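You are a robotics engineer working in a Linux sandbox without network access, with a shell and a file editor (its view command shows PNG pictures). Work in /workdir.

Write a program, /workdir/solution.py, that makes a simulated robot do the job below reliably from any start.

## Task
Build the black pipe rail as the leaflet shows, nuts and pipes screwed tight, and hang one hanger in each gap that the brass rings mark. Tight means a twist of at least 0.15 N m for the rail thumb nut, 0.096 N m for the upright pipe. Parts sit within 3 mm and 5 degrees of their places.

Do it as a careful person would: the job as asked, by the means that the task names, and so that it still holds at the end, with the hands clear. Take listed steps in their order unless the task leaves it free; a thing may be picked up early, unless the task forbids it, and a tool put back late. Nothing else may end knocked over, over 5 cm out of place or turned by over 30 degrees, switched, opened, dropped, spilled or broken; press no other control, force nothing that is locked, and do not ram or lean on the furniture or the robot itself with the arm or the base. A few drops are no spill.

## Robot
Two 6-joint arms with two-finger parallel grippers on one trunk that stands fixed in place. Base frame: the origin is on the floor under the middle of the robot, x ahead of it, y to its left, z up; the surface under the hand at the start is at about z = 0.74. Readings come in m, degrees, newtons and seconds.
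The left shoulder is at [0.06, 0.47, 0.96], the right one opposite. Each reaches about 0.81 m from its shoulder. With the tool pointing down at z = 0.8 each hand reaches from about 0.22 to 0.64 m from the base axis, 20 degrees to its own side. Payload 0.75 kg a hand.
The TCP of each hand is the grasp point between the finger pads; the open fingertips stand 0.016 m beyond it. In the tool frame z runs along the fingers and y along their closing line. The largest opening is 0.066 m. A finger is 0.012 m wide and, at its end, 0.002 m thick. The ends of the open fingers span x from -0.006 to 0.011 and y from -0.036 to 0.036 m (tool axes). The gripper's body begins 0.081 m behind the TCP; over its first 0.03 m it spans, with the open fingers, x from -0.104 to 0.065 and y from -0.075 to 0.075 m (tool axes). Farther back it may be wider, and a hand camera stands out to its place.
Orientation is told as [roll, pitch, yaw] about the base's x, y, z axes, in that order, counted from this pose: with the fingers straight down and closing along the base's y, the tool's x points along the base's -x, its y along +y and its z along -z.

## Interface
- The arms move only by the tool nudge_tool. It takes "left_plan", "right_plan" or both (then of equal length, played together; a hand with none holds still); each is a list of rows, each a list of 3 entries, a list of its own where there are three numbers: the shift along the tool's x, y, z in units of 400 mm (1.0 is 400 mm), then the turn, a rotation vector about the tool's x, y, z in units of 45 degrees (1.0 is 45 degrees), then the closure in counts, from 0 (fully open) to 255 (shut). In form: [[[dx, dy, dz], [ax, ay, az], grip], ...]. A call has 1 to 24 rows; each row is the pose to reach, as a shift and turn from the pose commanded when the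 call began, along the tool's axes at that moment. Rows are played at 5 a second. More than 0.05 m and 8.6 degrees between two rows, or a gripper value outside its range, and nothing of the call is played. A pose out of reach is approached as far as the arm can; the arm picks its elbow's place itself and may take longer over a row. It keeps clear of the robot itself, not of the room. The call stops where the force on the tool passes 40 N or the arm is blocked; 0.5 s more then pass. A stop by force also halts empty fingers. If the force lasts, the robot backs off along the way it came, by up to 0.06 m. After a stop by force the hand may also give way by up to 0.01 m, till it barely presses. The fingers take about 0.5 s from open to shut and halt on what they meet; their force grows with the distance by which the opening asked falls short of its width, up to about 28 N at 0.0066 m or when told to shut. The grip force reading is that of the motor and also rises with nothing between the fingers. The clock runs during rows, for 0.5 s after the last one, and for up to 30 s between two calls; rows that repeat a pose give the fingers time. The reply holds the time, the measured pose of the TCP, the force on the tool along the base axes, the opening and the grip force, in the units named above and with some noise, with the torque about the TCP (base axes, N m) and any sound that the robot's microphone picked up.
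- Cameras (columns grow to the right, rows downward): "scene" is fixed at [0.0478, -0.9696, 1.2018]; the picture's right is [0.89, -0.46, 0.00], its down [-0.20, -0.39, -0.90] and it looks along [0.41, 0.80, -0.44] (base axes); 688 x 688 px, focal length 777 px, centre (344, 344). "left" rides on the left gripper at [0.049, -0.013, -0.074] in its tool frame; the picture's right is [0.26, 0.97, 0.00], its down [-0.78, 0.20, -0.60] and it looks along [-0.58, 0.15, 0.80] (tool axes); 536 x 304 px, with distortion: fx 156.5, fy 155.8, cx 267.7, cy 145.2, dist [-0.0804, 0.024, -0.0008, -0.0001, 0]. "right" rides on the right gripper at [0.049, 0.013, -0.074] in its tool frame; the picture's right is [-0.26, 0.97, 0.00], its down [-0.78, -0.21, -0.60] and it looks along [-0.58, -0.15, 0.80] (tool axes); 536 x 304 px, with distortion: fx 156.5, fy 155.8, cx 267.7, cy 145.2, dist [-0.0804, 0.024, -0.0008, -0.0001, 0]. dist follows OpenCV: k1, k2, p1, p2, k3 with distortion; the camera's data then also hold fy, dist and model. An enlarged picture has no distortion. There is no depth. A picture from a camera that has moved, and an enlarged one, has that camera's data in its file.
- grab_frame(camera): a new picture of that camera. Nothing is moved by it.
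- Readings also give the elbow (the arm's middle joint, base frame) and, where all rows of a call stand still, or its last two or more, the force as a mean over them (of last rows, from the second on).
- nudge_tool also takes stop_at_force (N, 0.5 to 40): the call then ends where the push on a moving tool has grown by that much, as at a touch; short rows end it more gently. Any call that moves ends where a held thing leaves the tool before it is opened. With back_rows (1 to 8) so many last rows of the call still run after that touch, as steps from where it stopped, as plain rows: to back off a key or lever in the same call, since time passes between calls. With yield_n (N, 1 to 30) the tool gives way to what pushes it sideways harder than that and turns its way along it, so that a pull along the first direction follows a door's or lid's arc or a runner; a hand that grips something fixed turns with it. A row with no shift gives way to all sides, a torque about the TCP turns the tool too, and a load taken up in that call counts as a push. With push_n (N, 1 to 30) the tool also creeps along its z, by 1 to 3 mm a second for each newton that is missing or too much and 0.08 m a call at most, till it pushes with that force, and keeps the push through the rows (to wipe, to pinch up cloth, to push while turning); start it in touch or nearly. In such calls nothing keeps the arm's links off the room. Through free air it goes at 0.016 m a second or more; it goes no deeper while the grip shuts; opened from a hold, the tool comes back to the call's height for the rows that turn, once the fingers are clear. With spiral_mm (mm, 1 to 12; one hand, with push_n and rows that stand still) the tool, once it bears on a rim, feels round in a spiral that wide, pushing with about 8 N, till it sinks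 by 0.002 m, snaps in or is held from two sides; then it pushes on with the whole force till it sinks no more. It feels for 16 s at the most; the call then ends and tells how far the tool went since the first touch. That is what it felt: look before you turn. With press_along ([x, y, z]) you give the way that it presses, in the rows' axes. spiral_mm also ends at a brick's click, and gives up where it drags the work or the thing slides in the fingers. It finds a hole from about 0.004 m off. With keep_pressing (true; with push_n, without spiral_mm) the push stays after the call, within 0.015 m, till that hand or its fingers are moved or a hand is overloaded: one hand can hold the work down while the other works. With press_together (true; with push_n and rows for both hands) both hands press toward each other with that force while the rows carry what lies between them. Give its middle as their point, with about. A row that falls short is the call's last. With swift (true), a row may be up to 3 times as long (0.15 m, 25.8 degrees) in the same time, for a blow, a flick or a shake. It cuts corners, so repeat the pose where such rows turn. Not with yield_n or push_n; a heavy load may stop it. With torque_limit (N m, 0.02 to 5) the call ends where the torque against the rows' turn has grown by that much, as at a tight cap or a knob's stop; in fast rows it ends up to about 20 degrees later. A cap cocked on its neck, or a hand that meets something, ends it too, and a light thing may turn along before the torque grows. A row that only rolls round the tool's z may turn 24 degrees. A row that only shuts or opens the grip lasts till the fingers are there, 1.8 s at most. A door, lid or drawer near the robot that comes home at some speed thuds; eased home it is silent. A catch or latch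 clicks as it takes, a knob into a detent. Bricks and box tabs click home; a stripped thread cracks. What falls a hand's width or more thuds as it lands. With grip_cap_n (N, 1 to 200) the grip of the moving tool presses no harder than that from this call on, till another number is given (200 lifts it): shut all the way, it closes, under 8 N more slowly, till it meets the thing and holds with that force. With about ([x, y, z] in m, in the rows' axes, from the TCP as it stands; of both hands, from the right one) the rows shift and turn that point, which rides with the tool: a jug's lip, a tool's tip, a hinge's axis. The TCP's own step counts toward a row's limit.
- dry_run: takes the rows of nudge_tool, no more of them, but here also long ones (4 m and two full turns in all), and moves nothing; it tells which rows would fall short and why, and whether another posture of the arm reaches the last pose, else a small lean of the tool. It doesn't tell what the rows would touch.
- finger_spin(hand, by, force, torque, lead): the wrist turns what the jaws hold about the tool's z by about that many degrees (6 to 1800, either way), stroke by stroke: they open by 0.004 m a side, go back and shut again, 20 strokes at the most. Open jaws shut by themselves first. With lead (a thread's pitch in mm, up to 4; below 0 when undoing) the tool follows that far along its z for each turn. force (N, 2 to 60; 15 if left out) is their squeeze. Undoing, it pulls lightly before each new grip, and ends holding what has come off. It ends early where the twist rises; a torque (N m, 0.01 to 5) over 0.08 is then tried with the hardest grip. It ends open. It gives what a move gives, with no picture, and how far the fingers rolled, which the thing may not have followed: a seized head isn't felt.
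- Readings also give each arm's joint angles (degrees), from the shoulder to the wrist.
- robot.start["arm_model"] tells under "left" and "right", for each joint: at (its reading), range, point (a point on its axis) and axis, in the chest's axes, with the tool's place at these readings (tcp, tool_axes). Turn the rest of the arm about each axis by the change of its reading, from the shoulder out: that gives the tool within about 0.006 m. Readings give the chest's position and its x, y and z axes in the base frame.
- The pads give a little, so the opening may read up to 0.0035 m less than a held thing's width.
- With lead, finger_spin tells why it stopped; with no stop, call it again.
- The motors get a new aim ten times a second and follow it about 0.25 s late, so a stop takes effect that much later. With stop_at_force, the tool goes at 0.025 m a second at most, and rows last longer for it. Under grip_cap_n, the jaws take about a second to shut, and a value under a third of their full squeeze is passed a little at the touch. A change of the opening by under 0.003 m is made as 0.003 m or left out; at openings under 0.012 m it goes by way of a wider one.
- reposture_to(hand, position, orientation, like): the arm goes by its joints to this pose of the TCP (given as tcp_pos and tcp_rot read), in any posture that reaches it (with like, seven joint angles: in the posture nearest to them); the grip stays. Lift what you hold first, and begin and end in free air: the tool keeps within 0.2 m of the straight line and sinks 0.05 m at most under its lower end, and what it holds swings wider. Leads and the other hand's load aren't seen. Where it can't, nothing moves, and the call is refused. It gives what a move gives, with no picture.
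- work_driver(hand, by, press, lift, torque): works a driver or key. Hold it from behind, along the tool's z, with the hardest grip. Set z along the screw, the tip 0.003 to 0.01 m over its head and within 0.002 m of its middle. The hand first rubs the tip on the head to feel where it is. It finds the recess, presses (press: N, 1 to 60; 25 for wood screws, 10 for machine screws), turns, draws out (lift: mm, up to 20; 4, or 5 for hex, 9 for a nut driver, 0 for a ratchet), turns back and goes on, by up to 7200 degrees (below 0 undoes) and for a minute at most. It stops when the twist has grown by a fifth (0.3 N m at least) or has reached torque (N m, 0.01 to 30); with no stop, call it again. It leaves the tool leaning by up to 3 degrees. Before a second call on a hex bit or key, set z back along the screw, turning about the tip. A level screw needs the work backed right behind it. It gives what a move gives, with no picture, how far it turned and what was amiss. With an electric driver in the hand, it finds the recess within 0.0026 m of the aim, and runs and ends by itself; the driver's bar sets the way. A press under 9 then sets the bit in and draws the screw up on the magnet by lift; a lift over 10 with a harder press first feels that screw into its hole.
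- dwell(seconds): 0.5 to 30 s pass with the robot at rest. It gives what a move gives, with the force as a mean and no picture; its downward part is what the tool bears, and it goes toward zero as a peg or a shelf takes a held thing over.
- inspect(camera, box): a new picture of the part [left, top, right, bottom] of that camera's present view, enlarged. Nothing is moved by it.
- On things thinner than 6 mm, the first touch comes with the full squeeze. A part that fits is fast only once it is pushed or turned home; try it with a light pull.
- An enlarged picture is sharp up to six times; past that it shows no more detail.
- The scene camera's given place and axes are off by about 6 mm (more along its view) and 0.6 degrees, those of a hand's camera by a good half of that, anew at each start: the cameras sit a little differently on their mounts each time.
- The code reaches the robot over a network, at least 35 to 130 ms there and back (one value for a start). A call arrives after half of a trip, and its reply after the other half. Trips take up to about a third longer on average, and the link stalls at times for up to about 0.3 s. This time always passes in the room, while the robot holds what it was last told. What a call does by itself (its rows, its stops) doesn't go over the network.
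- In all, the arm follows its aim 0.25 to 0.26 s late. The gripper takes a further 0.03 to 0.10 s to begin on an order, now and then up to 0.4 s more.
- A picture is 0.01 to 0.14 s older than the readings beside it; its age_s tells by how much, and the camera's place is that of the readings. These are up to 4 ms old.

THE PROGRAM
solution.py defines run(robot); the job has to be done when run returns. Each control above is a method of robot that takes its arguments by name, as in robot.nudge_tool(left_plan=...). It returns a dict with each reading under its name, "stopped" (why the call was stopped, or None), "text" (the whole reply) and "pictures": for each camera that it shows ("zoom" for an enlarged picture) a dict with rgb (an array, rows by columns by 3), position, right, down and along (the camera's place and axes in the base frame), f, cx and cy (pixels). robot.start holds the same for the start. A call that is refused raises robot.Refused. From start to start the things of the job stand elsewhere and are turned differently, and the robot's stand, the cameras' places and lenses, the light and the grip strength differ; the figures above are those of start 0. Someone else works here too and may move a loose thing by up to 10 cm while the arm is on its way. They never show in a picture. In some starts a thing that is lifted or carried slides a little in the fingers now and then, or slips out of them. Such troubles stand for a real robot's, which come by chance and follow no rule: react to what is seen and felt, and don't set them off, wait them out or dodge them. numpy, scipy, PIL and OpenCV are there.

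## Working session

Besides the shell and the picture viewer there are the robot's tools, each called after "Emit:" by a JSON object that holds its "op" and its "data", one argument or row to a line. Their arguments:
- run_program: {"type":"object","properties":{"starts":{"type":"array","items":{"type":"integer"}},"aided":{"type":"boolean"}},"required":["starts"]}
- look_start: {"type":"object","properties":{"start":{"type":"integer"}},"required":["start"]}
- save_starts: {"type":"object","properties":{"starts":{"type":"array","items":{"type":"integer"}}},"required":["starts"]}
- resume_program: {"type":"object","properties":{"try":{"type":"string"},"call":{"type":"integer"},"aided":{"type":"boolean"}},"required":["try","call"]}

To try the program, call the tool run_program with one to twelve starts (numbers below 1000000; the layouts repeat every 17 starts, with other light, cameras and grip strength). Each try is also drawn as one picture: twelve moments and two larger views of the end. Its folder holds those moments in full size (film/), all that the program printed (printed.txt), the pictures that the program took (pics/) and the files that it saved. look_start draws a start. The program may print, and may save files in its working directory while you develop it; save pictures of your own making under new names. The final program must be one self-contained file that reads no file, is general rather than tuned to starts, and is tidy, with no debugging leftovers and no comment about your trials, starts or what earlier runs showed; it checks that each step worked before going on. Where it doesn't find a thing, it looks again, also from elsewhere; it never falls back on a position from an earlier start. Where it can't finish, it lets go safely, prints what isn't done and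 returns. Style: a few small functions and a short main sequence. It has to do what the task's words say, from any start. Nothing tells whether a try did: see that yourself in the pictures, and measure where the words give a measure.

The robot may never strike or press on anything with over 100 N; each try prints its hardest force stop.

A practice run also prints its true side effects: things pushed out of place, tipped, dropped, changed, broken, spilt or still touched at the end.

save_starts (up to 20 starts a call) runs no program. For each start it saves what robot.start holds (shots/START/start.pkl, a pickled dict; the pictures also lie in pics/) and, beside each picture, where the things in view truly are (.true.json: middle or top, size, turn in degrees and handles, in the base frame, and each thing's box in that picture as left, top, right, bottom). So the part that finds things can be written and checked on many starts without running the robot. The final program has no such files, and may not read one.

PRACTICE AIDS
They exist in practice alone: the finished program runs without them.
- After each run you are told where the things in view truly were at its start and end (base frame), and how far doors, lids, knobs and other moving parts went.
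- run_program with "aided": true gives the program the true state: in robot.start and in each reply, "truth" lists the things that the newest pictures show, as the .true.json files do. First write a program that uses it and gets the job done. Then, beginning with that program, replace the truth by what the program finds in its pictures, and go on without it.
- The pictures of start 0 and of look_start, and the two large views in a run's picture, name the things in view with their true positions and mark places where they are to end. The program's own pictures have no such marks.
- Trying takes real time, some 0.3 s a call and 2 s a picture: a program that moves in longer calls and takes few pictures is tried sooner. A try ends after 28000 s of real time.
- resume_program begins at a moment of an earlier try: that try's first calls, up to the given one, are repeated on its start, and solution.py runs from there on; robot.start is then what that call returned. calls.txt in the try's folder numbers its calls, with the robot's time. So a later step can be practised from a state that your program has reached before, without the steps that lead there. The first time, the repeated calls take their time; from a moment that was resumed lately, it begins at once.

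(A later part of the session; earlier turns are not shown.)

```bash
cd /workdir; cat dev/geo.py dev/parts.py
```

```text
import cv2
import numpy as np
from numpy.linalg import inv, norm
from scipy.spatial import ConvexHull
from scipy.spatial.transform import Rotation

MM = 0.001
DEG = np.pi / 180


# ---------------------------------------------------------------- poses

def pose(x=0.0, y=0.0, z=0.0, roll=0.0, pitch=0.0, yaw=0.0):
    """A 4 x 4 pose from metres and degrees about the fixed x, y and z axes."""
    T = np.eye(4)
    T[:3, :3] = Rotation.from_euler("xyz", [roll, pitch, yaw], degrees=True).as_matrix()
    T[:3, 3] = x, y, z
    return T


def from_vector(v):
    """A pose from a shift and a rotation vector."""
    T = np.eye(4)
    T[:3, :3] = cv2.Rodrigues(np.array(v[3:], float))[0]
    T[:3, 3] = v[:3]
    return T


def to_vector(T):
    return np.r_[T[:3, 3], Rotation.from_matrix(T[:3, :3]).as_rotvec()]


def apply(T, points):
    return np.asarray(points) @ T[:3, :3].T + T[:3, 3]


def unit(v):
    return v / (norm(v, axis=-1, keepdims=True) + 1e-12)


def yaw_of(T):
    return np.arctan2(T[1, 0], T[0, 0]) / DEG


def level(T):
    return pose(*T[:3, 3], yaw=yaw_of(T))


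def above(T, mm):
    return pose(z=mm * MM) @ T


DOWN = pose(pitch=180)


# ---------------------------------------------------------------- shapes

class Shape:
    """Edges, rods whose outline depends on the eye, and convex solids that hide things.

    An edge is a point, its tangent and, if it shows only against the background, the normals of its two faces."""

    def __init__(self, edges=(), rods=(), solids=()):
        self.edges = np.reshape(edges, (-1, 4, 3))
        self.rods = list(rods)
        self.solids = list(solids)

    def __add__(self, other):
        return Shape(np.r_[self.edges, other.edges], self.rods + other.rods, self.solids + other.solids)

    def at(self, T):
        edges = self.edges @ T[:3, :3].T + np.outer([1, 0, 0, 0], T[:3, 3])
        return Shape(edges, [(apply(T, axis), r) for axis, r in self.rods], [planes @ inv(T) for planes in self.solids])

    def outline(self, eye):
        """All edge points and tangents for an eye, hidden ones included."""
        edges = [self.edges[((eye - self.edges[:, :1]) * self.edges[:, 2:]).sum(2).prod(1) <= 0, :2]]
        for axis, r in self.rods:
            along = unit(axis[-1] - axis[0])
            out = eye - axis[0] - (eye - axis[0]) @ along * along
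            c = min(r / norm(out), 1.0)
            for side in (1, -1):
                rim = r * (c * unit(out) + side * np.sqrt(1 - c * c) * np.cross(along, unit(out)))
                edges.append(np.stack([axis + rim, np.broadcast_to(along, axis.shape)], 1))
        edges = np.concatenate(edges)
        return edges[:, 0], edges[:, 1]

    def points(self):
        """Points all over the shape."""
        return self.outline(np.array([1.0, 1.0, 9.0]))[0]

    def distance(self, points):
        """How near the nearest of the points comes to the solids."""
        return min((points @ planes[:, :3].T + planes[:, 3]).max(1).min() for planes in self.solids)

    def hides(self, points, eye):
        """Which of the points lie behind one of the solids."""
        hidden = np.zeros(len(points), bool)
        rays = unit(eye - points)
        for planes in self.solids:
            depth = points @ planes[:, :3].T + planes[:, 3] + 0.1 * MM
            slope = rays @ planes[:, :3].T + 1e-12
            enter = np.where(slope < 0, -depth / slope, 0).max(1)
            leave = np.where(slope > 0, -depth / slope, np.inf).min(1)
            hidden |= np.minimum(leave, norm(eye - points, axis=1)) > np.maximum(enter, 0)
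        return hidden


def solid(corners):
    return Shape(solids=[np.unique(ConvexHull(np.array(corners) * MM).equations.round(9), axis=0)])


def line(*corners, step=3, face=0):
    """Straight edges through the corners; like all shapes, given in mm. They may run round a face that looks up (1) or down (-1)."""
    edges = []
    for a, b in zip(np.array(corners[:-1], float), np.array(corners[1:], float)):
        n = max(round(norm(b - a) / step), 1)
        normals = (0, 0, face), np.cross(b - a, (0, 0, face))
        edges += [(MM * (a + (b - a) * (k + 0.5) / n), unit(b - a), *normals) for k in range(n)]
    return Shape(edges)


def circle(r, z, x=0, y=0, n=48):
    a = np.arange(n) * 2 * np.pi / n
    c, s = np.cos(a), np.sin(a)
    return Shape(np.stack([MM * np.c_[x + r * c, y + r * s, z + 0 * c], np.c_[-s, c, 0 * c], *np.zeros((2, n, 3))], 1))


def rod(r, z0, z1, x=0, y=0, n=10):
    """An upright cylinder without its rims."""
    axis = MM * np.c_[np.full(n, x), np.full(n, y), z0 + (z1 - z0) * (np.arange(n) + 0.5) / n]
    return Shape(rods=[(axis, r * MM)]) + solid([p for z in (z0, z1) for p in circle(r, z, x, y, 24).edges[:, 0] / MM])


def plank(length, width, thickness, step):
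    """A board with its top at z = 0 and the edges of that top."""
    top = [(length / 2 * i, width / 2 * j, 0) for i, j in ((1, 1), (-1, 1), (-1, -1), (1, -1), (1, 1))]
    return line(*top, step=step, face=1) + solid(top + [(x, y, -thickness) for x, y, _ in top])


def strip(right, left, thickness):
    """A flat strip about z = 0 between two chains of corners."""
    edges = [line(*[(x, y, face * thickness / 2) for x, y in chain[::face]], face=face)
             for chain in (right, left[::-1]) for face in (1, -1)]
    return join(edges + [solid([(x, y, z * thickness / 2) for x, y in right[k:k + 2] + left[k:k + 2] for z in (1, -1)])
                         for k in range(len(right) - 1)])


def join(shapes):
    return sum(shapes, Shape())


# ---------------------------------------------------------------- pictures

class Picture:
    """An undistorted picture, the camera's pose, and what stands in its way (in the camera's frame)."""

    def __init__(self, shot, camera, screen=Shape()):
        self.rgb, self.camera, self.screen = shot["rgb"], camera, screen
        self.f, self.centre = shot["f"], np.array([shot["cx"], shot["cy"]]) - 0.5
        r, g, b = cv2.split(cv2.GaussianBlur(self.rgb.astype(np.float32), (0, 0), 0.8))
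        grey = 0.3 * r + 0.59 * g + 0.11 * b
        colour = cv2.merge([grey, 1.5 * (r - g), 0.75 * ((r + g) / 2 - b)])
        scale = 8 * (cv2.dilate(grey, np.ones((9, 9))) + 30)[..., None]
        gx, gy = cv2.Sobel(colour, -1, 1, 0) / scale, cv2.Sobel(colour, -1, 0, 1) / scale
        self.tensor = cv2.merge([(gx * gx).sum(2), (gx * gy).sum(2), (gy * gy).sum(2)])

    def pixels(self, points):
        local = (points - self.camera[:3, 3]) @ self.camera[:3, :3]
        return self.centre + self.f * local[..., :2] / np.maximum(local[..., 2:], 1e-4)

    def normals(self, points, tangents):
        t = unit(self.pixels(points + 0.1 * MM * tangents) - self.pixels(points))
        return np.stack([t[..., 1], -t[..., 0]], -1)

    def shows(self, points):
        uv = self.pixels(points)
        seen = ((uv > 2) & (uv < np.array(self.rgb.shape[1::-1]) - 3)).all(1)
        seen[seen] = ~self.screen.hides(apply(inv(self.camera), points[seen]), np.zeros(3))
        return seen

    def edges(self, shape, T):
        """The shape's edge points and tangents, in its own frame, that show with the shape at T."""
        eye = apply(inv(T), self.camera[:3, 3])
        points, tangents = shape.outline(eye)
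        seen = self.shows(apply(T, points))
        seen[seen] = ~shape.hides(points[seen], eye)
        return points[seen], tangents[seen]

    def contrast(self, uv, n):
        """How strong an edge with the normal n is at the pixels uv."""
        xx, xy, yy = np.moveaxis(cv2.remap(self.tensor, uv.astype(np.float32), None, cv2.INTER_LINEAR), -1, 0)
        across = xx * n[..., 0] ** 2 + 2 * xy * n[..., 0] * n[..., 1] + yy * n[..., 1] ** 2
        return np.sqrt(np.maximum(across - 3 * (xx + yy - across), 0))

    def nearest_edges(self, uv, n, reach):
        """The offset along n of the best edge near each pixel, and its weight."""
        d = np.arange(-reach - 1, reach + 1.1, 0.5)
        s = self.contrast(uv[:, None] + d[:, None] * n[:, None], n[:, None])
        before, here, after = s[:, :-2], s[:, 1:-1], s[:, 2:]
        weight = ((here > before) & (here >= after)) * edge_worth(here)
        best = np.arange(len(uv)), (weight * np.exp(-(d[1:-1] / reach) ** 2)).argmax(1)
        bend = np.minimum(before[best] - 2 * here[best] + after[best], -1e-9)
        return d[1:-1][best[1]] + np.clip(0.25 * (before[best] - after[best]) / bend, -0.5, 0.5), weight[best]


def edge_worth(contrast):
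    return contrast ** 2 / (contrast ** 2 + 0.03 ** 2)


def match(picture, shape, T, reach):
    """Pairs the shape's edge points with edges of the picture: points, pixels, normals and weights."""
    points, tangents = picture.edges(shape, T)
    if not len(points):
        return points, np.zeros((0, 2)), np.zeros((0, 2)), np.zeros(0)
    uv, n = picture.pixels(apply(T, points)), picture.normals(apply(T, points), tangents @ T[:3, :3].T)
    offset, weight = picture.nearest_edges(uv, n, reach)
    return points, uv + offset[:, None] * n, n, weight


def adjust(misses, weights, x, spread, reach):
    """Robust least squares of the pixel misses(x), with x held near zero by its spread. Gives x and its covariance."""
    for _ in range(3):
        r = misses(x)
        J = np.array([(misses(x + 1e-3 * step) - r) / 1e-3 for step in np.diag(spread)]).T
        w = 0.5 * weights / (1 + (3 * r / reach) ** 2) ** 2
        information = J.T @ (J * w[:, None]) + np.eye(len(x))
        x = x - spread * np.linalg.solve(information, J.T @ (w * r) + x / spread)
    return x, inv(information) * np.outer(spread, spread)


def refine(pictures, shape, guess, spread, reaches=(6, 4, 3, 2, 2)):
    """The pose near the guess at which the shape's edges lie on those of the pictures, and the share that do."""
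    x, spread = np.zeros(6), np.array(spread) * np.repeat([MM, DEG], 3)
    for reach in reaches:
        pairs = [match(picture, shape, guess @ from_vector(x), reach) for picture in pictures]
        weights = np.concatenate([pair[3] for pair in pairs])

        def misses(x):
            T = guess @ from_vector(x)
            return np.concatenate([((picture.pixels(apply(T, points)) - uv) * n).sum(1)
                                   for picture, (points, uv, n, _) in zip(pictures, pairs)])
        x, _ = adjust(misses, weights, x, spread, reach)
    return guess @ from_vector(x), (weights * (abs(misses(x)) < 1.2)).sum() / max(len(weights), 20)


def scores(picture, shape, T, shifts):
    """How well the shape fits the picture at T plus each of the shifts."""
    points, tangents = picture.edges(shape, T)
    if len(points) < 10:
        return np.zeros(len(shifts))
    points, tangents = apply(T, points), tangents @ T[:3, :3].T
    n = picture.normals(points, tangents)
    return np.concatenate([edge_worth(picture.contrast(picture.pixels(points + some[:, None]), n)).sum(1)
                           for some in np.array_split(shifts, len(shifts) // 4000 + 1)])


def search(pictures, shape, guess, span, turns=(0,), step=None):
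    """The best pose on a grid of shifts within span (mm along the guess's axes) and of turns about its z."""
    step = step or max(1.5 * norm(p.camera[:3, 3] - guess[:3, 3]) / p.f / MM for p in pictures)
    grid = np.meshgrid(*[np.arange(-(s // step), s // step + 1) * step * MM for s in span])
    shifts = np.stack(grid, -1).reshape(-1, 3) @ guess[:3, :3].T
    table = np.array([sum(scores(p, shape, guess @ pose(yaw=turn), shifts) for p in pictures) for turn in turns])
    turn, shift = np.unravel_index(table.argmax(), table.shape)
    return pose(*shifts[shift]) @ guess @ pose(yaw=turns[turn])
from geo import *

# ---------------------------------------------------------------- the parts, each with its origin under its middle

TABLE = 0.74
TRAY = 0.744
BOARD = 0.021
SEAT = 0.0012
POST = 0.125
STUD = 0.028


def finger(side, gap):
    """One finger in the tool frame: the edges near its tip and its bulk."""
    def out(points):
        return [(x, side * (y + gap / 2 / MM), z) for x, y, z in points]
    blade = [(9.2, -0.3, 17), (-2.3, -0.3, 17), (9.2, 3, 17), (-2.3, 3, 17), (20, 4, -36), (20, 26, -36),
             (-29, 6, -58), (-29, 34, -58)]
    root = [(x, y, z) for x, z in ((20, -36), (29, -48), (29, -58), (24, -80), (-29, -80), (-29, -58)) for y in (6, 35)]
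    edges = line(*out([(8.2, 0, 16), (-1.6, 0, 16), (-14.3, 3.4, -20)]), step=2) + line(*out([(8.2, 2.3, 16), (15.6, 17.5, -20)]))
    return edges, solid(out(blade)) + solid(out(root))


def fingers(gap):
    return finger(1, gap)[1] + finger(-1, gap)[1]


def stud(x, y):
    return rod(3, 0, 20, x, y, n=8) + circle(2, 22.2, x, y, n=12)


PLANK = plank(339.4, 139.4, 20, step=6)
BASE = PLANK + join(stud(x, y) for x in (-125, 125) for y in (-28, 28))
FLANGE = (circle(38, 0) + circle(38, 5) + rod(38, 0, 5, n=2) + rod(13.9, 5, 17, n=4) + circle(13.9, 17, n=32)
          + circle(10.15, 17, n=32) + circle(3.55, 5, 0, 28, n=20) + circle(3.55, 5, 0, -28, n=20))
NUT = (circle(11.6, 21) + circle(3.3, 21, n=24) + rod(11.6, 10, 21, n=5) + circle(11.6, 10, n=32) + rod(7.9, 0, 10, n=4)
       + circle(7.9, 0, n=20) + circle(3.3, 0, n=12))
COLLAR = circle(12.85, 20) + circle(9.2, 20) + rod(12.85, 0, 20) + circle(12.85, 0, n=32)
PIPE = rod(8.4, 1.5, 148, n=30) + circle(6.9, 150, n=32) + circle(8.4, 1.5, n=20)
BRACE = (plank(295.7, 44, 10, step=5) + circle(9.6, 0, 125) + circle(9.6, 0, -125)).at(pose(z=10 * MM))
SHAPES = {"flange": FLANGE, "nut": NUT, "pipe": PIPE, "collar": COLLAR, "brace": BRACE}
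PALM = solid([(x, y, z) for x in (-104, 65) for y in (-75, 75) for z in (-81, -300)])
CAMERA = solid([(x, y, z) for x in (25, 75) for y in (-38, 38) for z in (-62, -100)])


def band(r, z0, z1, x=0):
    return rod(r, z0, z1, x, n=(z1 - z0 + 1) // 2) + circle(r, z0, x, n=24) + circle(r, z1, x, n=24)


RINGS = join(band(10.3, z - 1, z + 1) for z in range(-64, 65, 32))
TUBE = rod(8.4, -98, 98, n=50) + RINGS + join(band(13, z, z + 6) for z in (-104, 98)) + rod(11.4, -117, -104) + rod(11.4, 104, 117)
RAIL = TUBE.at(pose(z=28 * MM, pitch=90)) + band(13.8, 0, 14, 125) + band(13.8, 0, 14, -125)

ARC = np.linspace(-38, 180, 11) * DEG
BOW = strip([(-5, 49), (-69, 21), (-75, 14), (-75, 0), (75, 0), (75, 14), (69, 21), (5, 49)],
            [(0, 41), (-66, 14), (-68, 12), (-68, 6), (68, 6), (68, 12), (66, 14), (0, 41)], 5)
HOOK = strip([(5, 49), (3, 59.5), *zip(18 * np.cos(ARC), 87 + 18 * np.sin(ARC))],
             [(-5, 49), (-3, 63), *zip(12.5 * np.cos(ARC), 87 + 12.5 * np.sin(ARC))], 5)
HANGER = (BOW + HOOK).at(pose(roll=90))
```

```bash
cd /workdir; cat dev/arm.py
```

```text
from parts import *

# ---------------------------------------------------------------- an arm

OPEN = 66
JOINTS = [0, 1, 3, 4, 5, 6]
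PLAY = np.array([0.27, 0.72, 0.5, 0.14, 0.17, 0.36])   # degrees that a joint's aim leads it by, for its friction
SAG = np.array([0, 0.115, 0.1, 0, 0, 0])               # degrees a joint gives for each N m of the arm's weight
ERROR_SPREAD = np.r_[[3, 1, 1, 4, 3, 4], [4 * MM] * 3, [0.35 * DEG] * 3]


class Trouble(Exception):
    """A step did not work."""


def camera_pose(shot):
    T = pose(*shot["position"])
    T[:3, :3] = Rotation.from_matrix(np.array([shot["right"], shot["down"], shot["along"]]).T).as_matrix()
    return T


class Arm:
    """An arm with its camera. Poses are true ones: the joints' and the camera mount's errors are taken out."""

    def __init__(self, robot, side):
        self.robot, self.side = robot, side
        model, chest = robot.start["arm_model"][side], np.array(robot.start["chest position"])
        self.axes = unit(np.array(model["axis"])[JOINTS])
        self.pivots = np.array(model["point"])[JOINTS] + chest
        self.limits = np.array(model["range"])[JOINTS]
        self.rest = np.array(model["at"])[JOINTS]
        self.rest_tool = pose(*(model["tcp"] + chest))
        self.rest_tool[:3, :3] = Rotation.from_matrix(np.array(model["tool_axes"]).T).as_matrix()
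        self.lens = robot.start["pictures"][side]
        self.mount = inv(self.rest_tool) @ camera_pose(self.lens)
        self.mount[:3, 3] = 0.0486, np.copysign(0.0129, self.mount[1, 3]), -0.074
        self.lens_offset = self.lens["position"] - (self.rest_tool @ self.mount)[:3, 3]
        self.errors = np.zeros(12)
        self.angles, self.slack, self.closure, self.still, self.load = self.rest.copy(), np.zeros(6), 0, True, None
        self.note(robot.start)

    # kinematics

    def chain(self, angles):
        """The tool's pose, and the joints' axes and pivots."""
        T, axes, pivots = np.eye(4), [], []
        for axis, pivot, turn in zip(self.axes, self.pivots, (angles - self.rest) * DEG):
            axes.append(T[:3, :3] @ axis)
            pivots.append(apply(T, pivot))
            joint = from_vector(np.r_[0, 0, 0, axis * turn])
            joint[:3, 3] = pivot - joint[:3, :3] @ pivot
            T = T @ joint
        return T @ self.rest_tool, np.array(axes), np.array(pivots)

    def solve(self, goal, angles):
        """The joint angles near the given ones that bring the tool to the goal, or None."""
        for _ in range(40):
            T, axes, pivots = self.chain(angles)
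            miss = np.r_[goal[:3, 3] - T[:3, 3], to_vector(goal @ inv(T))[3:]]
            if abs(miss).max() < 1e-6:
                return angles
            step = np.linalg.lstsq(np.c_[np.cross(axes, T[:3, 3] - pivots), axes].T, miss, rcond=None)[0] / DEG
            angles = (angles + step * min(1, 25 / abs(step).max()) + 180) % 360 - 180
            angles[2] = max(angles[2], 5)
        return None

    def angles_for(self, goal, near=None):
        """The readings at which the tool truly is at the goal, or None."""
        if near is None:
            near = np.array([self.heading(apply(goal, (0, 0, -0.2))) * self.axes[0, 2], 30, 80, 0, 60, 0])
            near[5] = yaw_of(inv(self.chain(near)[0]) @ goal) * np.sign(self.axes[5] @ self.rest_tool[:3, 2])
        angles = self.solve(goal, near + self.errors[:6])
        if angles is not None and angles[4] < 0:
            angles = self.solve(goal, angles * (1, 1, 1, 1, -1, 1) + (0, 0, 0, 180, 0, 180) + 0.01)
        if angles is not None and (abs(angles - self.errors[:6] - self.limits.mean(1)) < np.ptp(self.limits, axis=1) / 2 - 2).all():
            return angles - self.errors[:6]
        return None

    def reaching(self, goal, near=None):
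        angles = self.angles_for(goal, near)
        if angles is None:
            raise Trouble(f"the {self.side} hand does not reach {goal[:3, 3].round(3)}")
        return angles

    def sag(self, angles):
        T, axes, pivots = self.chain(angles)
        weights = [((pivots[1] + pivots[2]) / 2, 7.8), ((pivots[2] + pivots[4]) / 2, 8.8), (apply(T, [0, 0, -0.12]), 7.8)]
        moments = [sum(np.cross(p - pivots[j], [0, 0, -w]) @ axes[j] for p, w in weights[j - 1:]) for j in (1, 2)]
        return SAG * np.r_[0, moments, 0, 0, 0]

    @property
    def tool(self):
        return self.chain(self.angles + self.errors[:6])[0]

    def camera(self, angles, errors):
        return self.chain(angles + errors[:6])[0] @ from_vector(errors[6:]) @ self.mount

    # readings

    def note(self, reply):
        self.reply, self.gap = reply, reply[self.side + "_finger_gap"]
        self.force, self.twist = np.array(reply[self.side + "_force"]), reply[self.side + "_moment"][2]
        read = pose(*reply[self.side + "_tcp_pos"], *reply[self.side + "_tcp_rot"]) @ DOWN
        self.note_pose(read, np.array(reply[self.side + "_joint angles"])[JOINTS])

    def note_pose(self, read, rough):
        fine = self.solve(read, rough)
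        angles = rough if fine is None or abs(fine - rough).max() > 1 else fine
        self.slack = self.slack - (angles - self.angles)
        self.angles = angles

    def settle(self):
        if not self.still:
            self.note(self.robot.dwell(seconds=0.5))
            self.still = True

    def look(self, points=None, margin=10 * MM, load=Shape()):
        """A picture of these points and a margin round them, or of the whole view; load is what the hand holds."""
        self.settle()
        box = [0, 0, *self.lens["rgb"].shape[1::-1]]
        if points is not None:
            local = apply(inv(self.camera(self.angles, self.errors)), np.reshape(points, (-1, 3)))
            local[:, 2] = np.maximum(local[:, 2], 0.4 * norm(local, axis=1))
            uv = cv2.projectPoints(local, np.zeros(3), np.zeros(3), np.diag([1.0, 1, 1]), np.array(self.lens["dist"]))[0]
            uv = uv[:, 0] * self.lens["f"] + [self.lens["cx"], self.lens["cy"]]
            half = np.maximum(np.ptp(uv, axis=0) / 2 + margin * self.lens["f"] / local[:, 2].min(), 26)
            half = np.minimum(half, np.array(box[2:]) / 2)
            middle = np.clip((uv.min(0) + uv.max(0)) / 2, half, box[2:] - half)
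            box = [int(v) for v in np.r_[middle - half, middle + half]]
        shot = self.robot.inspect(camera=self.side, box=box)["pictures"]["zoom"]
        self.note_pose(pose(*-self.lens_offset) @ camera_pose(shot) @ inv(self.mount), self.angles)
        screen = (fingers(self.gap) + load).at(inv(from_vector(self.errors[6:]) @ self.mount))
        picture = Picture(shot, self.camera(self.angles, self.errors), screen)
        picture.angles = self.angles
        return picture

    # motion

    def play(self, aims, may_stop=False, **options):
        """Sends rows: the joints' aims, without the sag. Tells whether the call was stopped."""
        start = self.angles + self.slack
        aims = [(start + aims[0]) / 2] * int(abs(self.slack).max() > 1.5) + aims
        origin = inv(self.chain(start - self.sag(start))[0])
        steps = [to_vector(origin @ self.chain(aim - self.sag(aim))[0]) for aim in aims]
        rows = [[list(step[:3] / 0.4), list(step[3:] / DEG / 45), self.closure] for step in steps]
        reply = self.robot.nudge_tool(**{self.side + "_plan": rows}, **options)
        self.slack, self.still = aims[-1] - self.angles, False
        self.note(reply)
        if "commanded pose is now the measured one" in reply["text"]:
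            self.slack = self.sag(self.angles)
        self.slack += 0.15 * np.clip(np.clip(self.slack, -PLAY, PLAY) - self.slack, -1, 1)
        if reply["stopped"] and not may_stop:
            raise Trouble(reply["stopped"].split(";")[0])
        return bool(reply["stopped"])

    def follow(self, path, **options):
        """Moves through the joint angles of the path; each joint's aim leads it by its play."""
        for first in range(0, len(path), 23):
            aims, here, slack = [], self.angles, np.clip(self.slack, -PLAY, PLAY)
            for angles in path[first:first + 23]:
                slack = np.clip(slack + 2 * PLAY * (angles - here) / 0.15, -PLAY, PLAY)
                aims.append(angles + slack)
                here = angles
            if self.play(aims, **options):
                return

    def path_to(self, goal, step=30 * MM):
        """Joint angles along the straight line to the goal."""
        start, end, path = self.tool[:3, 3], self.reaching(goal), []
        turns = [self.chain(self.angles + (end - self.angles) * k / 8)[0] for k in range(9)]
        turn = 8 * max(norm(to_vector(inv(a) @ b)[3:]) for a, b in zip(turns, turns[1:])) / DEG
        n = int(max(norm(goal[:3, 3] - start) / step, turn / min(6.5, step / MM / 2))) + 1
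        for share in np.arange(1, n + 1) / n:
            rough = self.angles + (end - self.angles) * share
            T = self.chain(rough + self.errors[:6])[0]
            T[:3, 3] = start + (goal[:3, 3] - start) * share
            angles = self.angles_for(T, rough)
            path.append(rough if angles is None else angles)
        return path

    def move(self, goal, step=30 * MM):
        self.follow(self.path_to(goal, step))

    def drawn_in(self, T):
        """The pose, moved toward the shoulder as far as is needed to reach it."""
        wrist = apply(T, [0, 0, -0.2]) - self.pivots[1]
        over = max(norm(wrist[:2]) - np.sqrt(0.595 ** 2 - wrist[2] ** 2), 0)
        return pose(*-over * unit(wrist[:2])) @ T

    def travel(self, goal, height):
        """Goes up to that height, across, and down to the goal."""
        for T in (self.tool, goal):
            if T[2, 3] < height - 5 * MM:
                self.move(self.drawn_in(pose(z=height - T[2, 3]) @ T))
        self.move(goal)

    def heading(self, point):
        return np.arctan2(*(point[:2] - self.pivots[0, :2])[::-1]) / DEG

    def miss(self, goal):
        """How far the tool is off the goal: across and up in mm, and turned in degrees."""
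        shift = (goal[:3, 3] - self.tool[:3, 3]) / MM
        return np.array([norm(shift[:2]), abs(shift[2]), norm(to_vector(inv(self.tool) @ goal)[3:]) / DEG])

    def arrive(self, goal, within=(0.7, 1.0, 0.8)):
        """Comes to the goal from above, briskly and with every joint moving, again and again until it is that near."""
        end = self.reaching(goal)
        away = self.reaching(above(goal, 18), end) - end
        away += np.copysign(0.9, away)
        self.move(self.chain(end + away + self.errors[:6])[0])
        aim = end - np.copysign(PLAY, away)
        for k in range(12):
            self.play([aim + away] * 3 + [aim + away / 2, aim])
            if (self.miss(goal) < within).all():
                return
            aim = self.angles + self.slack + (end - self.angles) * max(1 / (k + 1), 0.4)

    def step(self, goal, leading=1):
        """Shifts the aim by what the tool is off a near goal. Joints that are not leading drop their lead and creep no further."""
        self.play([self.reaching(goal, self.angles) + self.slack * leading])

    def trace(self, goals):
        """Steps through the poses, each time making up for the last miss. Tells whether it kept to them."""
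        for goal in goals:
            for _ in range(4):
                self.step(goal)
                print(' %.1f,%.1f'%tuple(self.miss(goal)[:2]),end='')
                if self.miss(goal)[:2].max() < 1.8:
                    break
            print(';',end='')
            if self.miss(goal)[:2].max() > 5:
                return False
        return True

    def roll(self, turn, pace=22, **options):
        """Turns the last joint alone. Tells whether something stopped it."""
        n = int(abs(turn) / pace) + 1
        aims = [self.angles + self.slack + np.r_[0, 0, 0, 0, 0, turn * (k + 1) / n] for k in range(n)]
        return self.play(aims, may_stop=True, **options)

    def grip(self, mm, leading=1):
        """Opens or shuts the fingers to this gap. Gives the gap that they come to."""
        self.closure = int(np.clip(255 * (1 - mm / 64.8), 0, 255))
        self.play([self.angles + self.slack * leading] * 2, may_stop=True)
        return self.gap / MM
```

```bash
cd /workdir; cat dev/see.py
```

```text
from collections import namedtuple
from arm import *

# ---------------------------------------------------------------- finding things

def SEEN(arm,*a): getattr(arm.robot,'seen',lambda *a:0)(*a)
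CELL = 2 * MM
AREA = np.stack(np.meshgrid(np.arange(0.16, 0.70, CELL), np.arange(-0.70, 0.50, CELL), indexing="ij"), -1)


def top_view(picture, z):
    """What the picture shows on the level z of the work area, as multiples of the table's colour; NaN where unseen."""
    points = np.dstack([AREA, np.full(AREA.shape[:2], z)])
    colours = cv2.remap(picture.rgb, picture.pixels(points).astype(np.float32), None, cv2.INTER_LINEAR) + 4.0
    seen = picture.shows(points.reshape(-1, 3)).reshape(AREA.shape[:2])
    green = (colours[..., 1] - colours[..., 0])[seen]
    table = np.median(colours[seen][green >= np.percentile(green, 85)], axis=0)
    return np.where(seen[..., None], colours / table, np.nan)


def warmth(colours):
    return (colours[..., 0] - colours[..., 2]) / (colours[..., 0] + colours[..., 2])


def oak(colours):
    return np.clip((warmth(colours) - 0.21) / 0.05, -1, 1)


def brass(colours):
    return np.maximum(warmth(colours) - 0.25, 0) / 0.15


def black(colours):
    return np.clip((0.6 - colours.max(-1)) / 0.15, -1, 1)


def bare(colours):
    return (colours[..., 0] < 1.07 * colours[..., 1]) & (colours[..., 1] > 0.45)


def lying(length, radius):
    return pose(-length / 2 * MM, 0, radius * MM, pitch=90)


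# A look is a patch of colour and the parts that it may be, each with the way that it rests and the turns to try.
Look = namedtuple("Look", "cue floor heights size yaws parts")
ANY_WAY, ROUND, UPRIGHT = range(-90, 90, 5), range(0, 360, 15), pose()
BASE_LOOK = Look(oak, TABLE + BOARD, [0], (0.34, 0.14), ANY_WAY, [])
RAIL_LOOK = Look(black, TRAY, [0.028], (0.27, 0.018), ANY_WAY, [])
LOOKS = [Look(oak, TRAY + 0.014, [0.01], (0.296, 0.044), ANY_WAY, [("brace", UPRIGHT, (-2, 0, 2))]),
         Look(black, TRAY, [0.005], (0.066, 0.066), [0], [("flange", UPRIGHT, ANY_WAY)]),
         Look(black, TRAY, [0.035, 0.09, 0.145], (0.014, 0.014), [0], [("pipe", UPRIGHT, [0])]),
         Look(brass, TRAY, [0.013], (0.02, 0.02), [0],
              [("collar", UPRIGHT, [0]), ("nut", UPRIGHT, [0]), ("nut", pose(z=21 * MM, roll=180), [0]),
               ("nut", lying(21, 11.6), ROUND), ("collar", lying(20, 12.85), ROUND)])]


def beyond_box(points, length, width):
    return np.maximum(abs(points[..., 0]) - length / 2, abs(points[..., 1]) - width / 2)


def cells_in(T):
    """The cells of the work area in the frame T."""
    return (AREA - T[:2, 3]) @ T[:2, :2]


def box_sums(values, length, width, yaw):
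    """For each cell, the sum of the values under a box round it, in square metres."""
    n = int(np.hypot(length, width) / 2 / CELL)
    near = np.dstack(np.mgrid[-n:n + 1, -n:n + 1]) * CELL @ pose(yaw=yaw)[:2, :2]
    box = np.clip(0.5 - beyond_box(near, length, width) / CELL, 0, 1)
    return cv2.filter2D(values, -1, box * length * width / box.sum(), borderType=cv2.BORDER_REPLICATE)


def standout(values, length, width, yaw, rim=0.024):
    """For each cell, by how much the values under a box exceed those round the box."""
    inner, outer = (box_sums(values, length + more, width + more, yaw) for more in (0, rim))
    return inner / (length * width) - (outer - inner) / (rim * (length + width + rim))


def spots(picture, look, where=True):
    """Yields the rough poses at which a part's colour stands out, the surest first."""
    levels = [np.nan_to_num(look.cue(top_view(picture, look.floor + height))) for height in look.heights]
    table = np.array([np.min([standout(level, *look.size, yaw) for level in levels], axis=0) for yaw in look.yaws]) * where
    while table.max() > 0.6:
        k, i, j = np.unravel_index(table.argmax(), table.shape)
        T = pose(*AREA[i, j], look.floor, yaw=look.yaws[k])
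        yield T
        table[:, beyond_box(cells_in(T), *look.size) < look.size[1] / 2] = 0


def spot_base(picture, work=BASE):
    """The base as one picture shows it, or None."""
    for T in spots(picture, BASE_LOOK):
        T, share = refine([picture], Shape(PLANK.edges, solids=work.solids), T, (15, 15, 15, 3, 3, 3), (12, 8, 6, 4, 3, 2))
        if share > 0.75:
            return T
    return None


def bare_table(pictures):
    return np.any([bare(top_view(picture, TABLE + 3 * MM)) for picture in pictures], axis=0)


def clutter(pictures, base):
    """1 for each cell where no picture shows the bare table or the base, and the x of the table's near edge."""
    free = bare_table(pictures) | (beyond_box(cells_in(base), 0.352, 0.152) < 0)
    edge = AREA[np.argmax(free[:, abs(AREA[0, :, 1] + 0.15) < 0.15].mean(1) > 0.5), 0, 0]
    free = np.where(AREA[..., 0] < edge + 2 * CELL, AREA[..., 0] > max(edge - 0.065, 0.205), free)
    return cv2.morphologyEx(1.0 - free, cv2.MORPH_OPEN, np.ones((5, 5))), edge


def hand_pose(x, y, z, yaw=0.0, tilt=0.0, roll=0.0):
    """The fingers point down, tilted away from the camera's side; at yaw 0 they close along y."""
    return pose(x, y, z, roll, -tilt, yaw) @ DOWN


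def views_over(arm, base, aside, lean, count=8):
    """Poses within reach, turned in all sorts of ways, with the camera above the base or that far toward the shoulder."""
    random, views = np.random.default_rng(0), []
    for _ in range(4000):
        leaning = len(views) * 2.4 + random.normal() * 10 * aside
        T = hand_pose(0, 0, 0, random.uniform(-180, 180), lean * np.cos(leaning) - 10, 1.1 * lean * np.sin(leaning))
        eye = apply(base, [random.uniform(-0.12, 0.12), 0, random.uniform(0.25, 0.31)])
        eye[:2] += random.uniform(0.5, 1) * aside * unit(arm.pivots[0, :2] - eye[:2])
        T[:3, 3] = eye - (T @ arm.mount)[:3, 3]
        ends = apply(inv(T @ arm.mount) @ base, [(0.15, 0, 0), (-0.15, 0, 0)])
        in_view = (abs(ends[:, 0]) < 1.2 * ends[:, 2]) & (abs(ends[:, 1] / ends[:, 2] + 0.45) < 0.4)
        angles = arm.angles_for(T) if in_view.any() and T[0, 3] < 0.54 and T[2, 3] > 0.94 + aside / 8 else None
        if angles is not None and angles[2] > 25 and abs(angles[3]) < 60:
            views.append((angles[5], T))
        if len(views) == count:
            break
    return [T for _, T in sorted(views, key=lambda view: view[0])]


def facing(point, eye):
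    """A pose at the point whose z looks at the eye."""
    T = pose(*point)
    T[:3, :3] = Rotation.align_vectors([eye - point], [(0, 0, 1)])[0].as_matrix()
    return T


def sight_ends(arm, work, base):
    """Close pictures of the work's ends, each with the work's pose as the camera has it."""
    whole = arm.look()
    if work is BASE:
        T = spot_base(whole)
    else:
        T = fit([whole], work, base, 50, range(-8, 9, 2), (8, 8, 15, 5, 5, 3), facing(apply(base, (0, 0, 0.04)), whole.camera[:3, 3]))[0]
    points = np.zeros((0, 3)) if T is None else whole.edges(work, T)[0]
    ends = [points[end * points[:, 0] > 0.07] for end in (1, -1)]
    pictures = [arm.look(apply(T, end), 15 * MM) for end in ends if len(end) > 20]
    if not pictures:
        return []
    T, share = refine(pictures, work, T, (8, 8, 8, 3, 3, 2), (10, 6, 4, 3, 2))
    SEEN(arm,pictures[0],work,T,share)
    return [(picture, inv(picture.camera) @ T) for picture in pictures if share > 0.58]


def sight_fingers(arm):
    """A picture of the open fingers, their edges, and the tool's pose as the camera has it."""
    tips = join(finger(side, arm.gap)[0] for side in (1, -1))
    picture = arm.look(apply(arm.tool, [(0, 0.04, 0.02), (0, -0.04, 0.02), (0, 0, -0.02)]))
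    picture.screen = Shape()
    T, share = refine([picture], tips, search([picture], tips, arm.tool, (12, 12, 12), step=0.8), (2, 2, 2, 0.3, 0.3, 0.3))
    SEEN(arm,picture,tips,T,share)
    arm.errors[6:9] += to_vector(inv(T) @ arm.tool)[:3]
    return picture, tips, inv(picture.camera) @ T


def fit_errors(arm, tips, sightings, work, base):
    """Sets the arm's errors so that all pictures agree. Gives the base's pose."""
    pictures = [tips[0]] + [picture for picture, _ in sightings]
    shapes = [tips[1]] + [work] * len(sightings)
    poses = [tips[0].camera @ tips[2]] + [picture.camera @ T for picture, T in sightings]
    poses[1:] = [T @ pose(yaw=180 * (T[:2, 0] @ base[:2, 0] < 0)) for T in poses[1:]]

    def place(x):
        for picture in pictures:
            picture.camera = arm.camera(picture.angles, x[:12])
        return [arm.chain(tips[0].angles + x[:6])[0]] + [base @ pose(*x[12:15], yaw=x[15])] * len(sightings)

    x = np.zeros(16)
    for reaches in ((300, 30, 8), (6,), (4,), (3,)):
        pairs = [match(*triple, reaches[-1]) for triple in zip(pictures, shapes, poses)]
        weights = np.concatenate([pair[3] for pair in pairs])

        def misses(x):
            return np.concatenate([((picture.pixels(apply(T, points)) - uv) * n).sum(1)
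                                   for picture, T, (points, uv, n, _) in zip(pictures, place(x), pairs)])
        for reach in reaches:
            x, cov = adjust(misses, weights, x, np.r_[ERROR_SPREAD, 0.03, 0.03, 1 * MM, 3], reach)
        poses = place(x)
    arm.errors = x[:12]
    e=x[:12].copy(); e[6:]*=np.repeat([1e3,1/DEG],3); print('cal',len(sightings),np.percentile(abs(misses(x))[weights>.5],[50,75,90]).round(2),e.round(2),(x[12:]*[1e3,1e3,1e3,1]).round(1))
    return poses[1]


def calibrate(arm, work, base, aside=0.0, lean=25):
    """Looks at the work from many sides to learn the arm's errors. Gives the base's pose as this arm has it."""
    sightings, tips = [], None
    for view in views_over(arm, base, aside, lean):
        arm.travel(view, 0.94 + aside / 4)
        tips = tips or sight_fingers(arm)
        sightings += sight_ends(arm, work, base)
    if len(sightings) < 7:
        raise Trouble("the base is not seen well")
    return fit_errors(arm, tips, sightings, work, pose(*base[:2, 3], TABLE + BOARD, yaw=yaw_of(base)))


SURVEY = [(0.36, -0.08, 15), (0.36, -0.28, 15), (0.52, -0.24, -30), (0.44, -0.48, -30), (0.36, -0.40, 15),
          (0.24, -0.52, 105), (0.36, -0.52, 105), (0.48, -0.52, 105), (0.40, -0.12, 105)]


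def fit(pictures, shape, guess, span, turns=(0,), spread=(5, 5, 5, 3, 3, 4), pivot=None):
    """The shape's pose within span mm of the guess and the share of its edges found. Span, turns and spread go by the pivot's axes."""
    inner = np.eye(4) if pivot is None else inv(pivot) @ guess
    T = search(pictures, shape.at(inner), guess @ inv(inner), (span, span, 0), turns)
    T, share = refine(pictures, shape.at(inner), T, spread, (10, 6, 4, 3, 2, 2))
    return T @ inner, share


def sight(arm, shape, guess, span=12, details=None, load=Shape(), **options):
    """Takes a close picture of the shape, or one of each set of points in details, and fits it there."""
    pictures = [arm.look(apply(guess, points), (span + 3) * MM, load) for points in details or [shape.points()]]
    T, share = fit(pictures, shape, guess, span, **options)
    for k,p in enumerate(pictures): SEEN(arm,p,shape,T,share,k+1-len(pictures))
    return T, share


def aboard(base, T, margin=0.0):
    return beyond_box(apply(inv(base), T[:3, 3]), 0.34, 0.14) < margin


def identify(arm, look, guess):
    """The part that best fits a close picture of the spot: its share of edges found, its name and its pose."""
    picture, found = arm.look(apply(guess, SHAPES[look.parts[0][0]].points()), 15 * MM), []
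    for name, rest, turns in look.parts:
        T, share = fit([picture], SHAPES[name].at(rest), guess, 12, turns, (5, 5, 5, 4, 4, 6))
        found.append((share * (abs(T[2, 3] - guess[2, 3]) < (0.006 if name == "pipe" else 0.012)), name, T @ rest))
        if found[-1][0] > 0.75:
            break
    best=max(found, key=lambda candidate: candidate[0]); SEEN(arm,picture,SHAPES[best[1]],best[2],best[0])
    return max(found, key=lambda candidate: candidate[0])


def loose_parts(arm, picture, base, work, things):
    """Adds the parts near the camera that are neither among the things nor built into the work."""
    eye = picture.camera[:3, 3]
    near = (norm(AREA - eye[:2], axis=-1) < 0.25) & (AREA[..., 0] > 0.2) & (AREA[..., 1] < 0.05)
    for look in LOOKS:
        for guess in spots(picture, look, near):
            raised = pose(*(base[2, 3] - look.floor) * (eye - guess[:3, 3]) / (eye[2] - look.floor)) @ guess
            guess = raised if aboard(base, raised) else guess
            built = work.at(base).hides(apply(guess, [(0, 0, look.heights[0] - 2 * MM)]), eye)[0]
            if not built and all(norm(middle_of(name, T) - guess[:2, 3]) > 0.018 for name, T in things):
                share, name, T = identify(arm, look, guess)
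                if share > 0.6 and all(norm(middle_of(name, T) - middle_of(*thing)) > 0.015 for thing in things):
                    things.append((name, T))


def middle_of(name, T):
    return apply(T, SHAPES[name].points().mean(0) * (0, 0, 1))[:2]


def survey(arm, base, work, turn=0):
    """Looks at all that the arm can reach. Gives the pictures and the loose parts, each as its name and pose."""
    pictures, things = [], []
    for x, y, yaw in SURVEY:
        arm.travel(arm.drawn_in(hand_pose(x, y, 1.02, yaw + turn, -15)), 1.02)
        pictures.append(arm.look())
        loose_parts(arm, pictures[-1], base, work, things)
    print('survey',' '.join('%s(%d,%d%s)'%(n[0],*T[:2,3]*1e3,' %.1f'%T[2,2] if T[2,2]<.98 else '') for n,T in sorted(things,key=lambda t:t[0])))
    return pictures, things


def find_base(arm, work, guess):
    """Looks for the base from above, first where it was. Of its two like poses, gives the one nearer to the guess."""
    for x, y, yaw in [(*guess[:2, 3], (yaw_of(guess) + 145) % 180 - 40), (0.38, -0.14, 0), (0.42, -0.16, 105), (0.4, -0.3, 105)]:
        arm.travel(arm.drawn_in(hand_pose(x, y, 1.02, yaw, -5)), 1.02)
        T = spot_base(arm.look(), work)
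        if T is not None:
            T = pose(*T[:2, 3], guess[2, 3], yaw=yaw_of(T) + 180 * (T[:2, 0] @ guess[:2, 0] < 0))
            return level(refine([arm.look(apply(T, PLANK.points()))], work, T, (8, 8, 0.5, 0.05, 0.05, 3), (12, 8, 6, 4, 3, 2))[0])
    raise Trouble("the base is not to be seen")
```

```bash
cd /workdir; cat dev/drag.py; cat dev/main.py dev/go.py dev/rec.py
```

```text
from see import *

# ---------------------------------------------------------------- planning how to slide the base; a place is its x, y and yaw

STUDS = np.array([(x, y) for x in (-POST, POST) for y in (-STUD, STUD)])
BRACE_ENDS = np.array([(-0.06, 0), (0.06, 0)])


def turned(vectors, yaw):
    c, s = np.cos(yaw * DEG), np.sin(yaw * DEG)
    return np.stack([vectors[..., 0] * c - vectors[..., 1] * s, vectors[..., 0] * s + vectors[..., 1] * c], -1)


def overreach(places, arm, points, reach, yaws, edge):
    """By how many metres the base at these places would be out of the arm's reach, turned away, or over the table's edge."""
    yaw = (places[:, 2] + 90) % 180 - 90
    over = [norm(places[:, :2] + turned(np.array(point), yaw) - arm.pivots[0, :2], axis=1) - reach for point in points]
    over += [0.003 * (yaws[0] - yaw), 0.003 * (yaw - yaws[1]), max(edge - 0.005, 0.265) - places[:, 0] + POST * np.cos(yaw * DEG)]
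    return np.maximum(over, 0).sum(0)


def trailed(places, moves):
    """Where the base comes to lie by the moves, each a point of the base and the shift of that point."""
    lever, shifts = turned(moves[:, :2], places[:, 2]), moves[:, 2:]
    swing = lever[:, 0] * shifts[:, 1] - lever[:, 1] * shifts[:, 0]
    yaw = places[:, 2] + swing / (0.145 ** 2 + (lever ** 2).sum(1)) / DEG
    return np.c_[places[:, :2] + lever + shifts - turned(moves[:, :2], yaw), yaw]


def plan_slide(obstacles, base, handles, shoulder, misplaced):
    """The moves by the handles that leave the base least misplaced and brush few things on the way."""
    brushed = np.array([box_sums(obstacles, 0.34, 0.14, yaw) + 0.1 * box_sums(obstacles, 0.37, 0.17, yaw)
                        for yaw in range(0, 180, 2)], np.float32)

    def toll(places):
        i, j = np.clip((places[:, :2] - AREA[0, 0]) / CELL + 0.5, 0, np.array(obstacles.shape) - 1).astype(int).T
        return 1 + 3e4 * brushed[np.round(places[:, 2] / 2).astype(int) % 90, i, j]
    moves = np.array([(*handle, *turned(np.array([0.016, 0]), way)) for handle in handles for way in range(0, 360, 30)])
    places, spent, plans = np.array([[*base[:2, 3], yaw_of(base)]]), np.zeros(1), np.zeros((1, 0), int)
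    best = (np.inf, [])
    for _ in range(40):
        total = spent + 2e4 * misplaced(places) + 30 * toll(places)
        best = min(best, (total.min(), list(plans[total.argmin()])))
        kept = np.argsort(total)[:2500]
        before, move = np.repeat(kept, len(moves)), np.tile(np.arange(len(moves)), len(kept))
        places = trailed(places[before], moves[move])
        stretch = norm(places[:, :2] + turned(moves[move, :2], places[:, 2]) - shoulder, axis=1)
        change = np.minimum(600 * norm(moves[plans[before, -1]] - moves[move], axis=1), 25) if plans.size else 120
        spent = spent[before] + toll(places) + change + 1e4 * (stretch > 0.655)
        order = np.argsort(spent)
        cells = np.round(np.c_[places / (0.008, 0.008, 4), move // 12][order]) @ (1, 1e3, 1e6, 1e9)
        kept = order[np.unique(cells, return_index=True)[1]]
        places, spent, plans = places[kept], spent[kept], np.c_[plans[before[kept]], move[kept]]
    return moves[best[1]]


def first_pull(base, plan):
    """The base's poses along as much of the plan as one grip can do, and a little further, since the soft arm trails."""
    moves = plan[np.cumsum(norm(plan - plan[0], axis=1) > 0.0165) == 0][:7]
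    places = [np.array([[*base[:2, 3], yaw_of(base)]])]
    for move in np.r_[moves, moves[-1:] * (1, 1, 0.4, 0.4)]:
        places.append(trailed(places[-1], move[None]))
    return [pose(x, y, base[2, 3], yaw=yaw) for x, y, yaw in np.concatenate(places)]


def stud_holds(arm, path, stud):
    """The tool's poses that take a stud along the path: the fingers close along the pull and lean as far as the reach needs."""
    points = np.array([apply(T, (*stud, 0)) for T in path])
    stretch = norm(points[:, :2] - arm.pivots[0, :2], axis=1).max()
    tilt, heading = np.arcsin(np.clip((stretch - 0.53) / 0.21, 0, 0.6)) / DEG, arm.heading(points[0])
    turn = (np.arctan2(*(points[-1] - points[0])[1::-1]) / DEG - heading) % 180 - 90
    hand = hand_pose(0, 0, (13 + tilt / 6) * MM, heading, tilt) @ pose(yaw=-turn) @ pose(-3 * MM, 0, -10 * MM)
    return [pose(*point) @ hand for point in points]


def brace_holds(arm, path, end):
    """The tool's poses that take the brace along the path, with the hand's long side toward the farther pipe."""
    return [T @ hand_pose(end[0] / 2, 0, 54 * MM, 180 * (end[0] > 0)) for T in path]


def pull(arm, holds, opening):
    """Grips at the first pose and moves through the others; the soft arm sinks as it pushes, so it aims higher then."""
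    outward = unit(holds[-1][:2, 3] - holds[0][:2, 3]) @ unit(holds[0][:2, 3] - arm.pivots[0, :2])
    arm.grip(opening)
    arm.travel(arm.drawn_in(above(holds[0], 40)), 0.96)
    arm.arrive(holds[0], (1.5, 2, 3))
    if arm.grip(0) > 3:
        g=arm.gap
        arm.follow([arm.reaching(above(hold, 5 * outward), arm.angles) for hold in holds[1:]], may_stop=True)
        print('  pulled',((arm.tool-holds[-1])[:3,3]*1e3).round(),arm.force,'gap',g,arm.gap)
    arm.grip(opening, leading=0)
    arm.move(arm.drawn_in(above(arm.tool, 40)))
    arm.grip(OPEN)
from left import *

# ---------------------------------------------------------------- the whole job


def ready_base(job):
    job.left.move(hand_pose(0.3, 0.3, 1.05))
    job.base = calibrate(job.right, BASE, find_base(job.right, pose(0.42, -0.15, TABLE + BOARD, yaw=90)))
    slide_base(job)
    job.base = job.base @ pose(yaw=180 * (job.base[0, 0] < 0))
    print('base',job.base[:3,3].round(3),round(yaw_of(job.base)))


def ready_left(job):
    job.right.travel(hand_pose(0.3, -0.5, 1.05), 1.05)
    job.across = calibrate(job.left, job.built, job.base, 0.25, 40) @ inv(job.base)


ENDS = 1, -1
STEPS = ([("base", ready_base)] + [("flange", fit_flange, end) for end in ENDS]
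         + [("thumb nut", fit_nut, end, side) for end in ENDS for side in ENDS]
         + [("pipe", fit_pipe, end) for end in ENDS] + [("collar", fit_collar, end) for end in ENDS]
         + [("brace", fit_brace), ("left", ready_left), ("rail", fit_rail), ("rail", straighten_rail)] + [("hanger", hang, x) for x in GAPS] + [("rail", straighten_rail)])
from exp import wrap, say
from rec import keep, restore
from main import *
def go(robot,run=None,k=0,last=99):
    if run: job=restore(robot,run,'%02d'%(k-1)); job.right.note(robot.start); job.left.note(robot.start)
    else: job=Job(robot)
    for i in range(k,min(last+1,len(STEPS))):
        name,f,*args=STEPS[i]; print('>>',i,name,args); f(job,*args); keep(job,'%02d'%i)
"""dev helper: wraps the robot, keeps a log of calls in log.pkl, fit pictures in fits/, and job states for resuming"""
import time, pickle, os, cv2, numpy as np
from dbg import draw
class Rec:
    def __init__(s,robot):
        s._r=robot; s.log=[]; s.start=robot.start; s.Refused=robot.Refused; s.tag=None; s.n=0; s.t=0; s.note=''
        s._add('start',{},robot.start); os.makedirs('fits',exist_ok=True); s.fits=open('fits.txt','w')
    def _add(s,name,kw,r):
        e={k:v for k,v in r.items() if k not in('pictures','truth')}
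        if s.tag is not None or name=='start': e['pictures']={c:dict(p) for c,p in r.get('pictures',{}).items()}
        s.log.append((name,kw,e,s.tag)); s.t=r.get('time',s.t)
        odd=[l for l in r.get('text','').split('\n') if l and not l.startswith(("left","right","chest","time","stops so"))]
        if name!='inspect' and name!='start' and odd: print('  !',s.n,' '.join(odd).replace('; the commanded pose is now the measured one','').replace('stopped in row','row').replace(' (right hand): the torque grew by the amount asked',' T')[:200])
    def seen(s,picture,shape,T,share,k=0):
        im=draw(picture,[(shape,T)],'%d %.2f'%(s.n+k,share),sc=1); cv2.imwrite('fits/%d.jpg'%(s.n+k),im[...,::-1])
        print(s.n+k,len(shape.edges),(T[:3,3]*1e3).round(1),'%.2f'%share,file=s.fits,flush=True)
    def __getattr__(s,name):
        if name.startswith('_'): raise AttributeError(name)
        f=getattr(s._r,name)
        def g(**kw):
            r=f(**kw); s.n+=1; s._add(name,kw,r); return r
        return g
    def save(s): pickle.dump(s.log,open('log.pkl','wb'))
    def __reduce__(s): return (int,(s.n,))
def keep(job,label):
    r=job.right.robot; pickle.dump(job,open(f'state_{label}.pkl','wb')); print(f'== {label}: call {r.n} t={r.t:.0f} cpu={time.process_time():.0f} {time.strftime("%H:%M")}',flush=True)
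def restore(robot,run,label):
    job=pickle.load(open(f'/workdir/runs/{run}/state_{label}.pkl','rb')); robot.n=job.right.robot; open('off','w').write(str(robot.n))
    job.right.robot=job.left.robot=robot; return job
def rebuilt(job,brace=True):
    from task import BASE,FLANGE,NUT,PIPE,COLLAR,BRACE,pose,POST,STUD,SEAT,MM
    S=BASE
    for e in(1,-1): S=S+FLANGE.at(pose(e*POST,0,SEAT))+NUT.at(pose(e*POST,STUD,SEAT+5*MM))+NUT.at(pose(e*POST,-STUD,SEAT+5*MM))+PIPE.at(pose(e*POST,0,SEAT+6*MM))+COLLAR.at(pose(e*POST,0,SEAT+17*MM))
    job.built=S+BRACE.at(pose(z=SEAT+37*MM))
```

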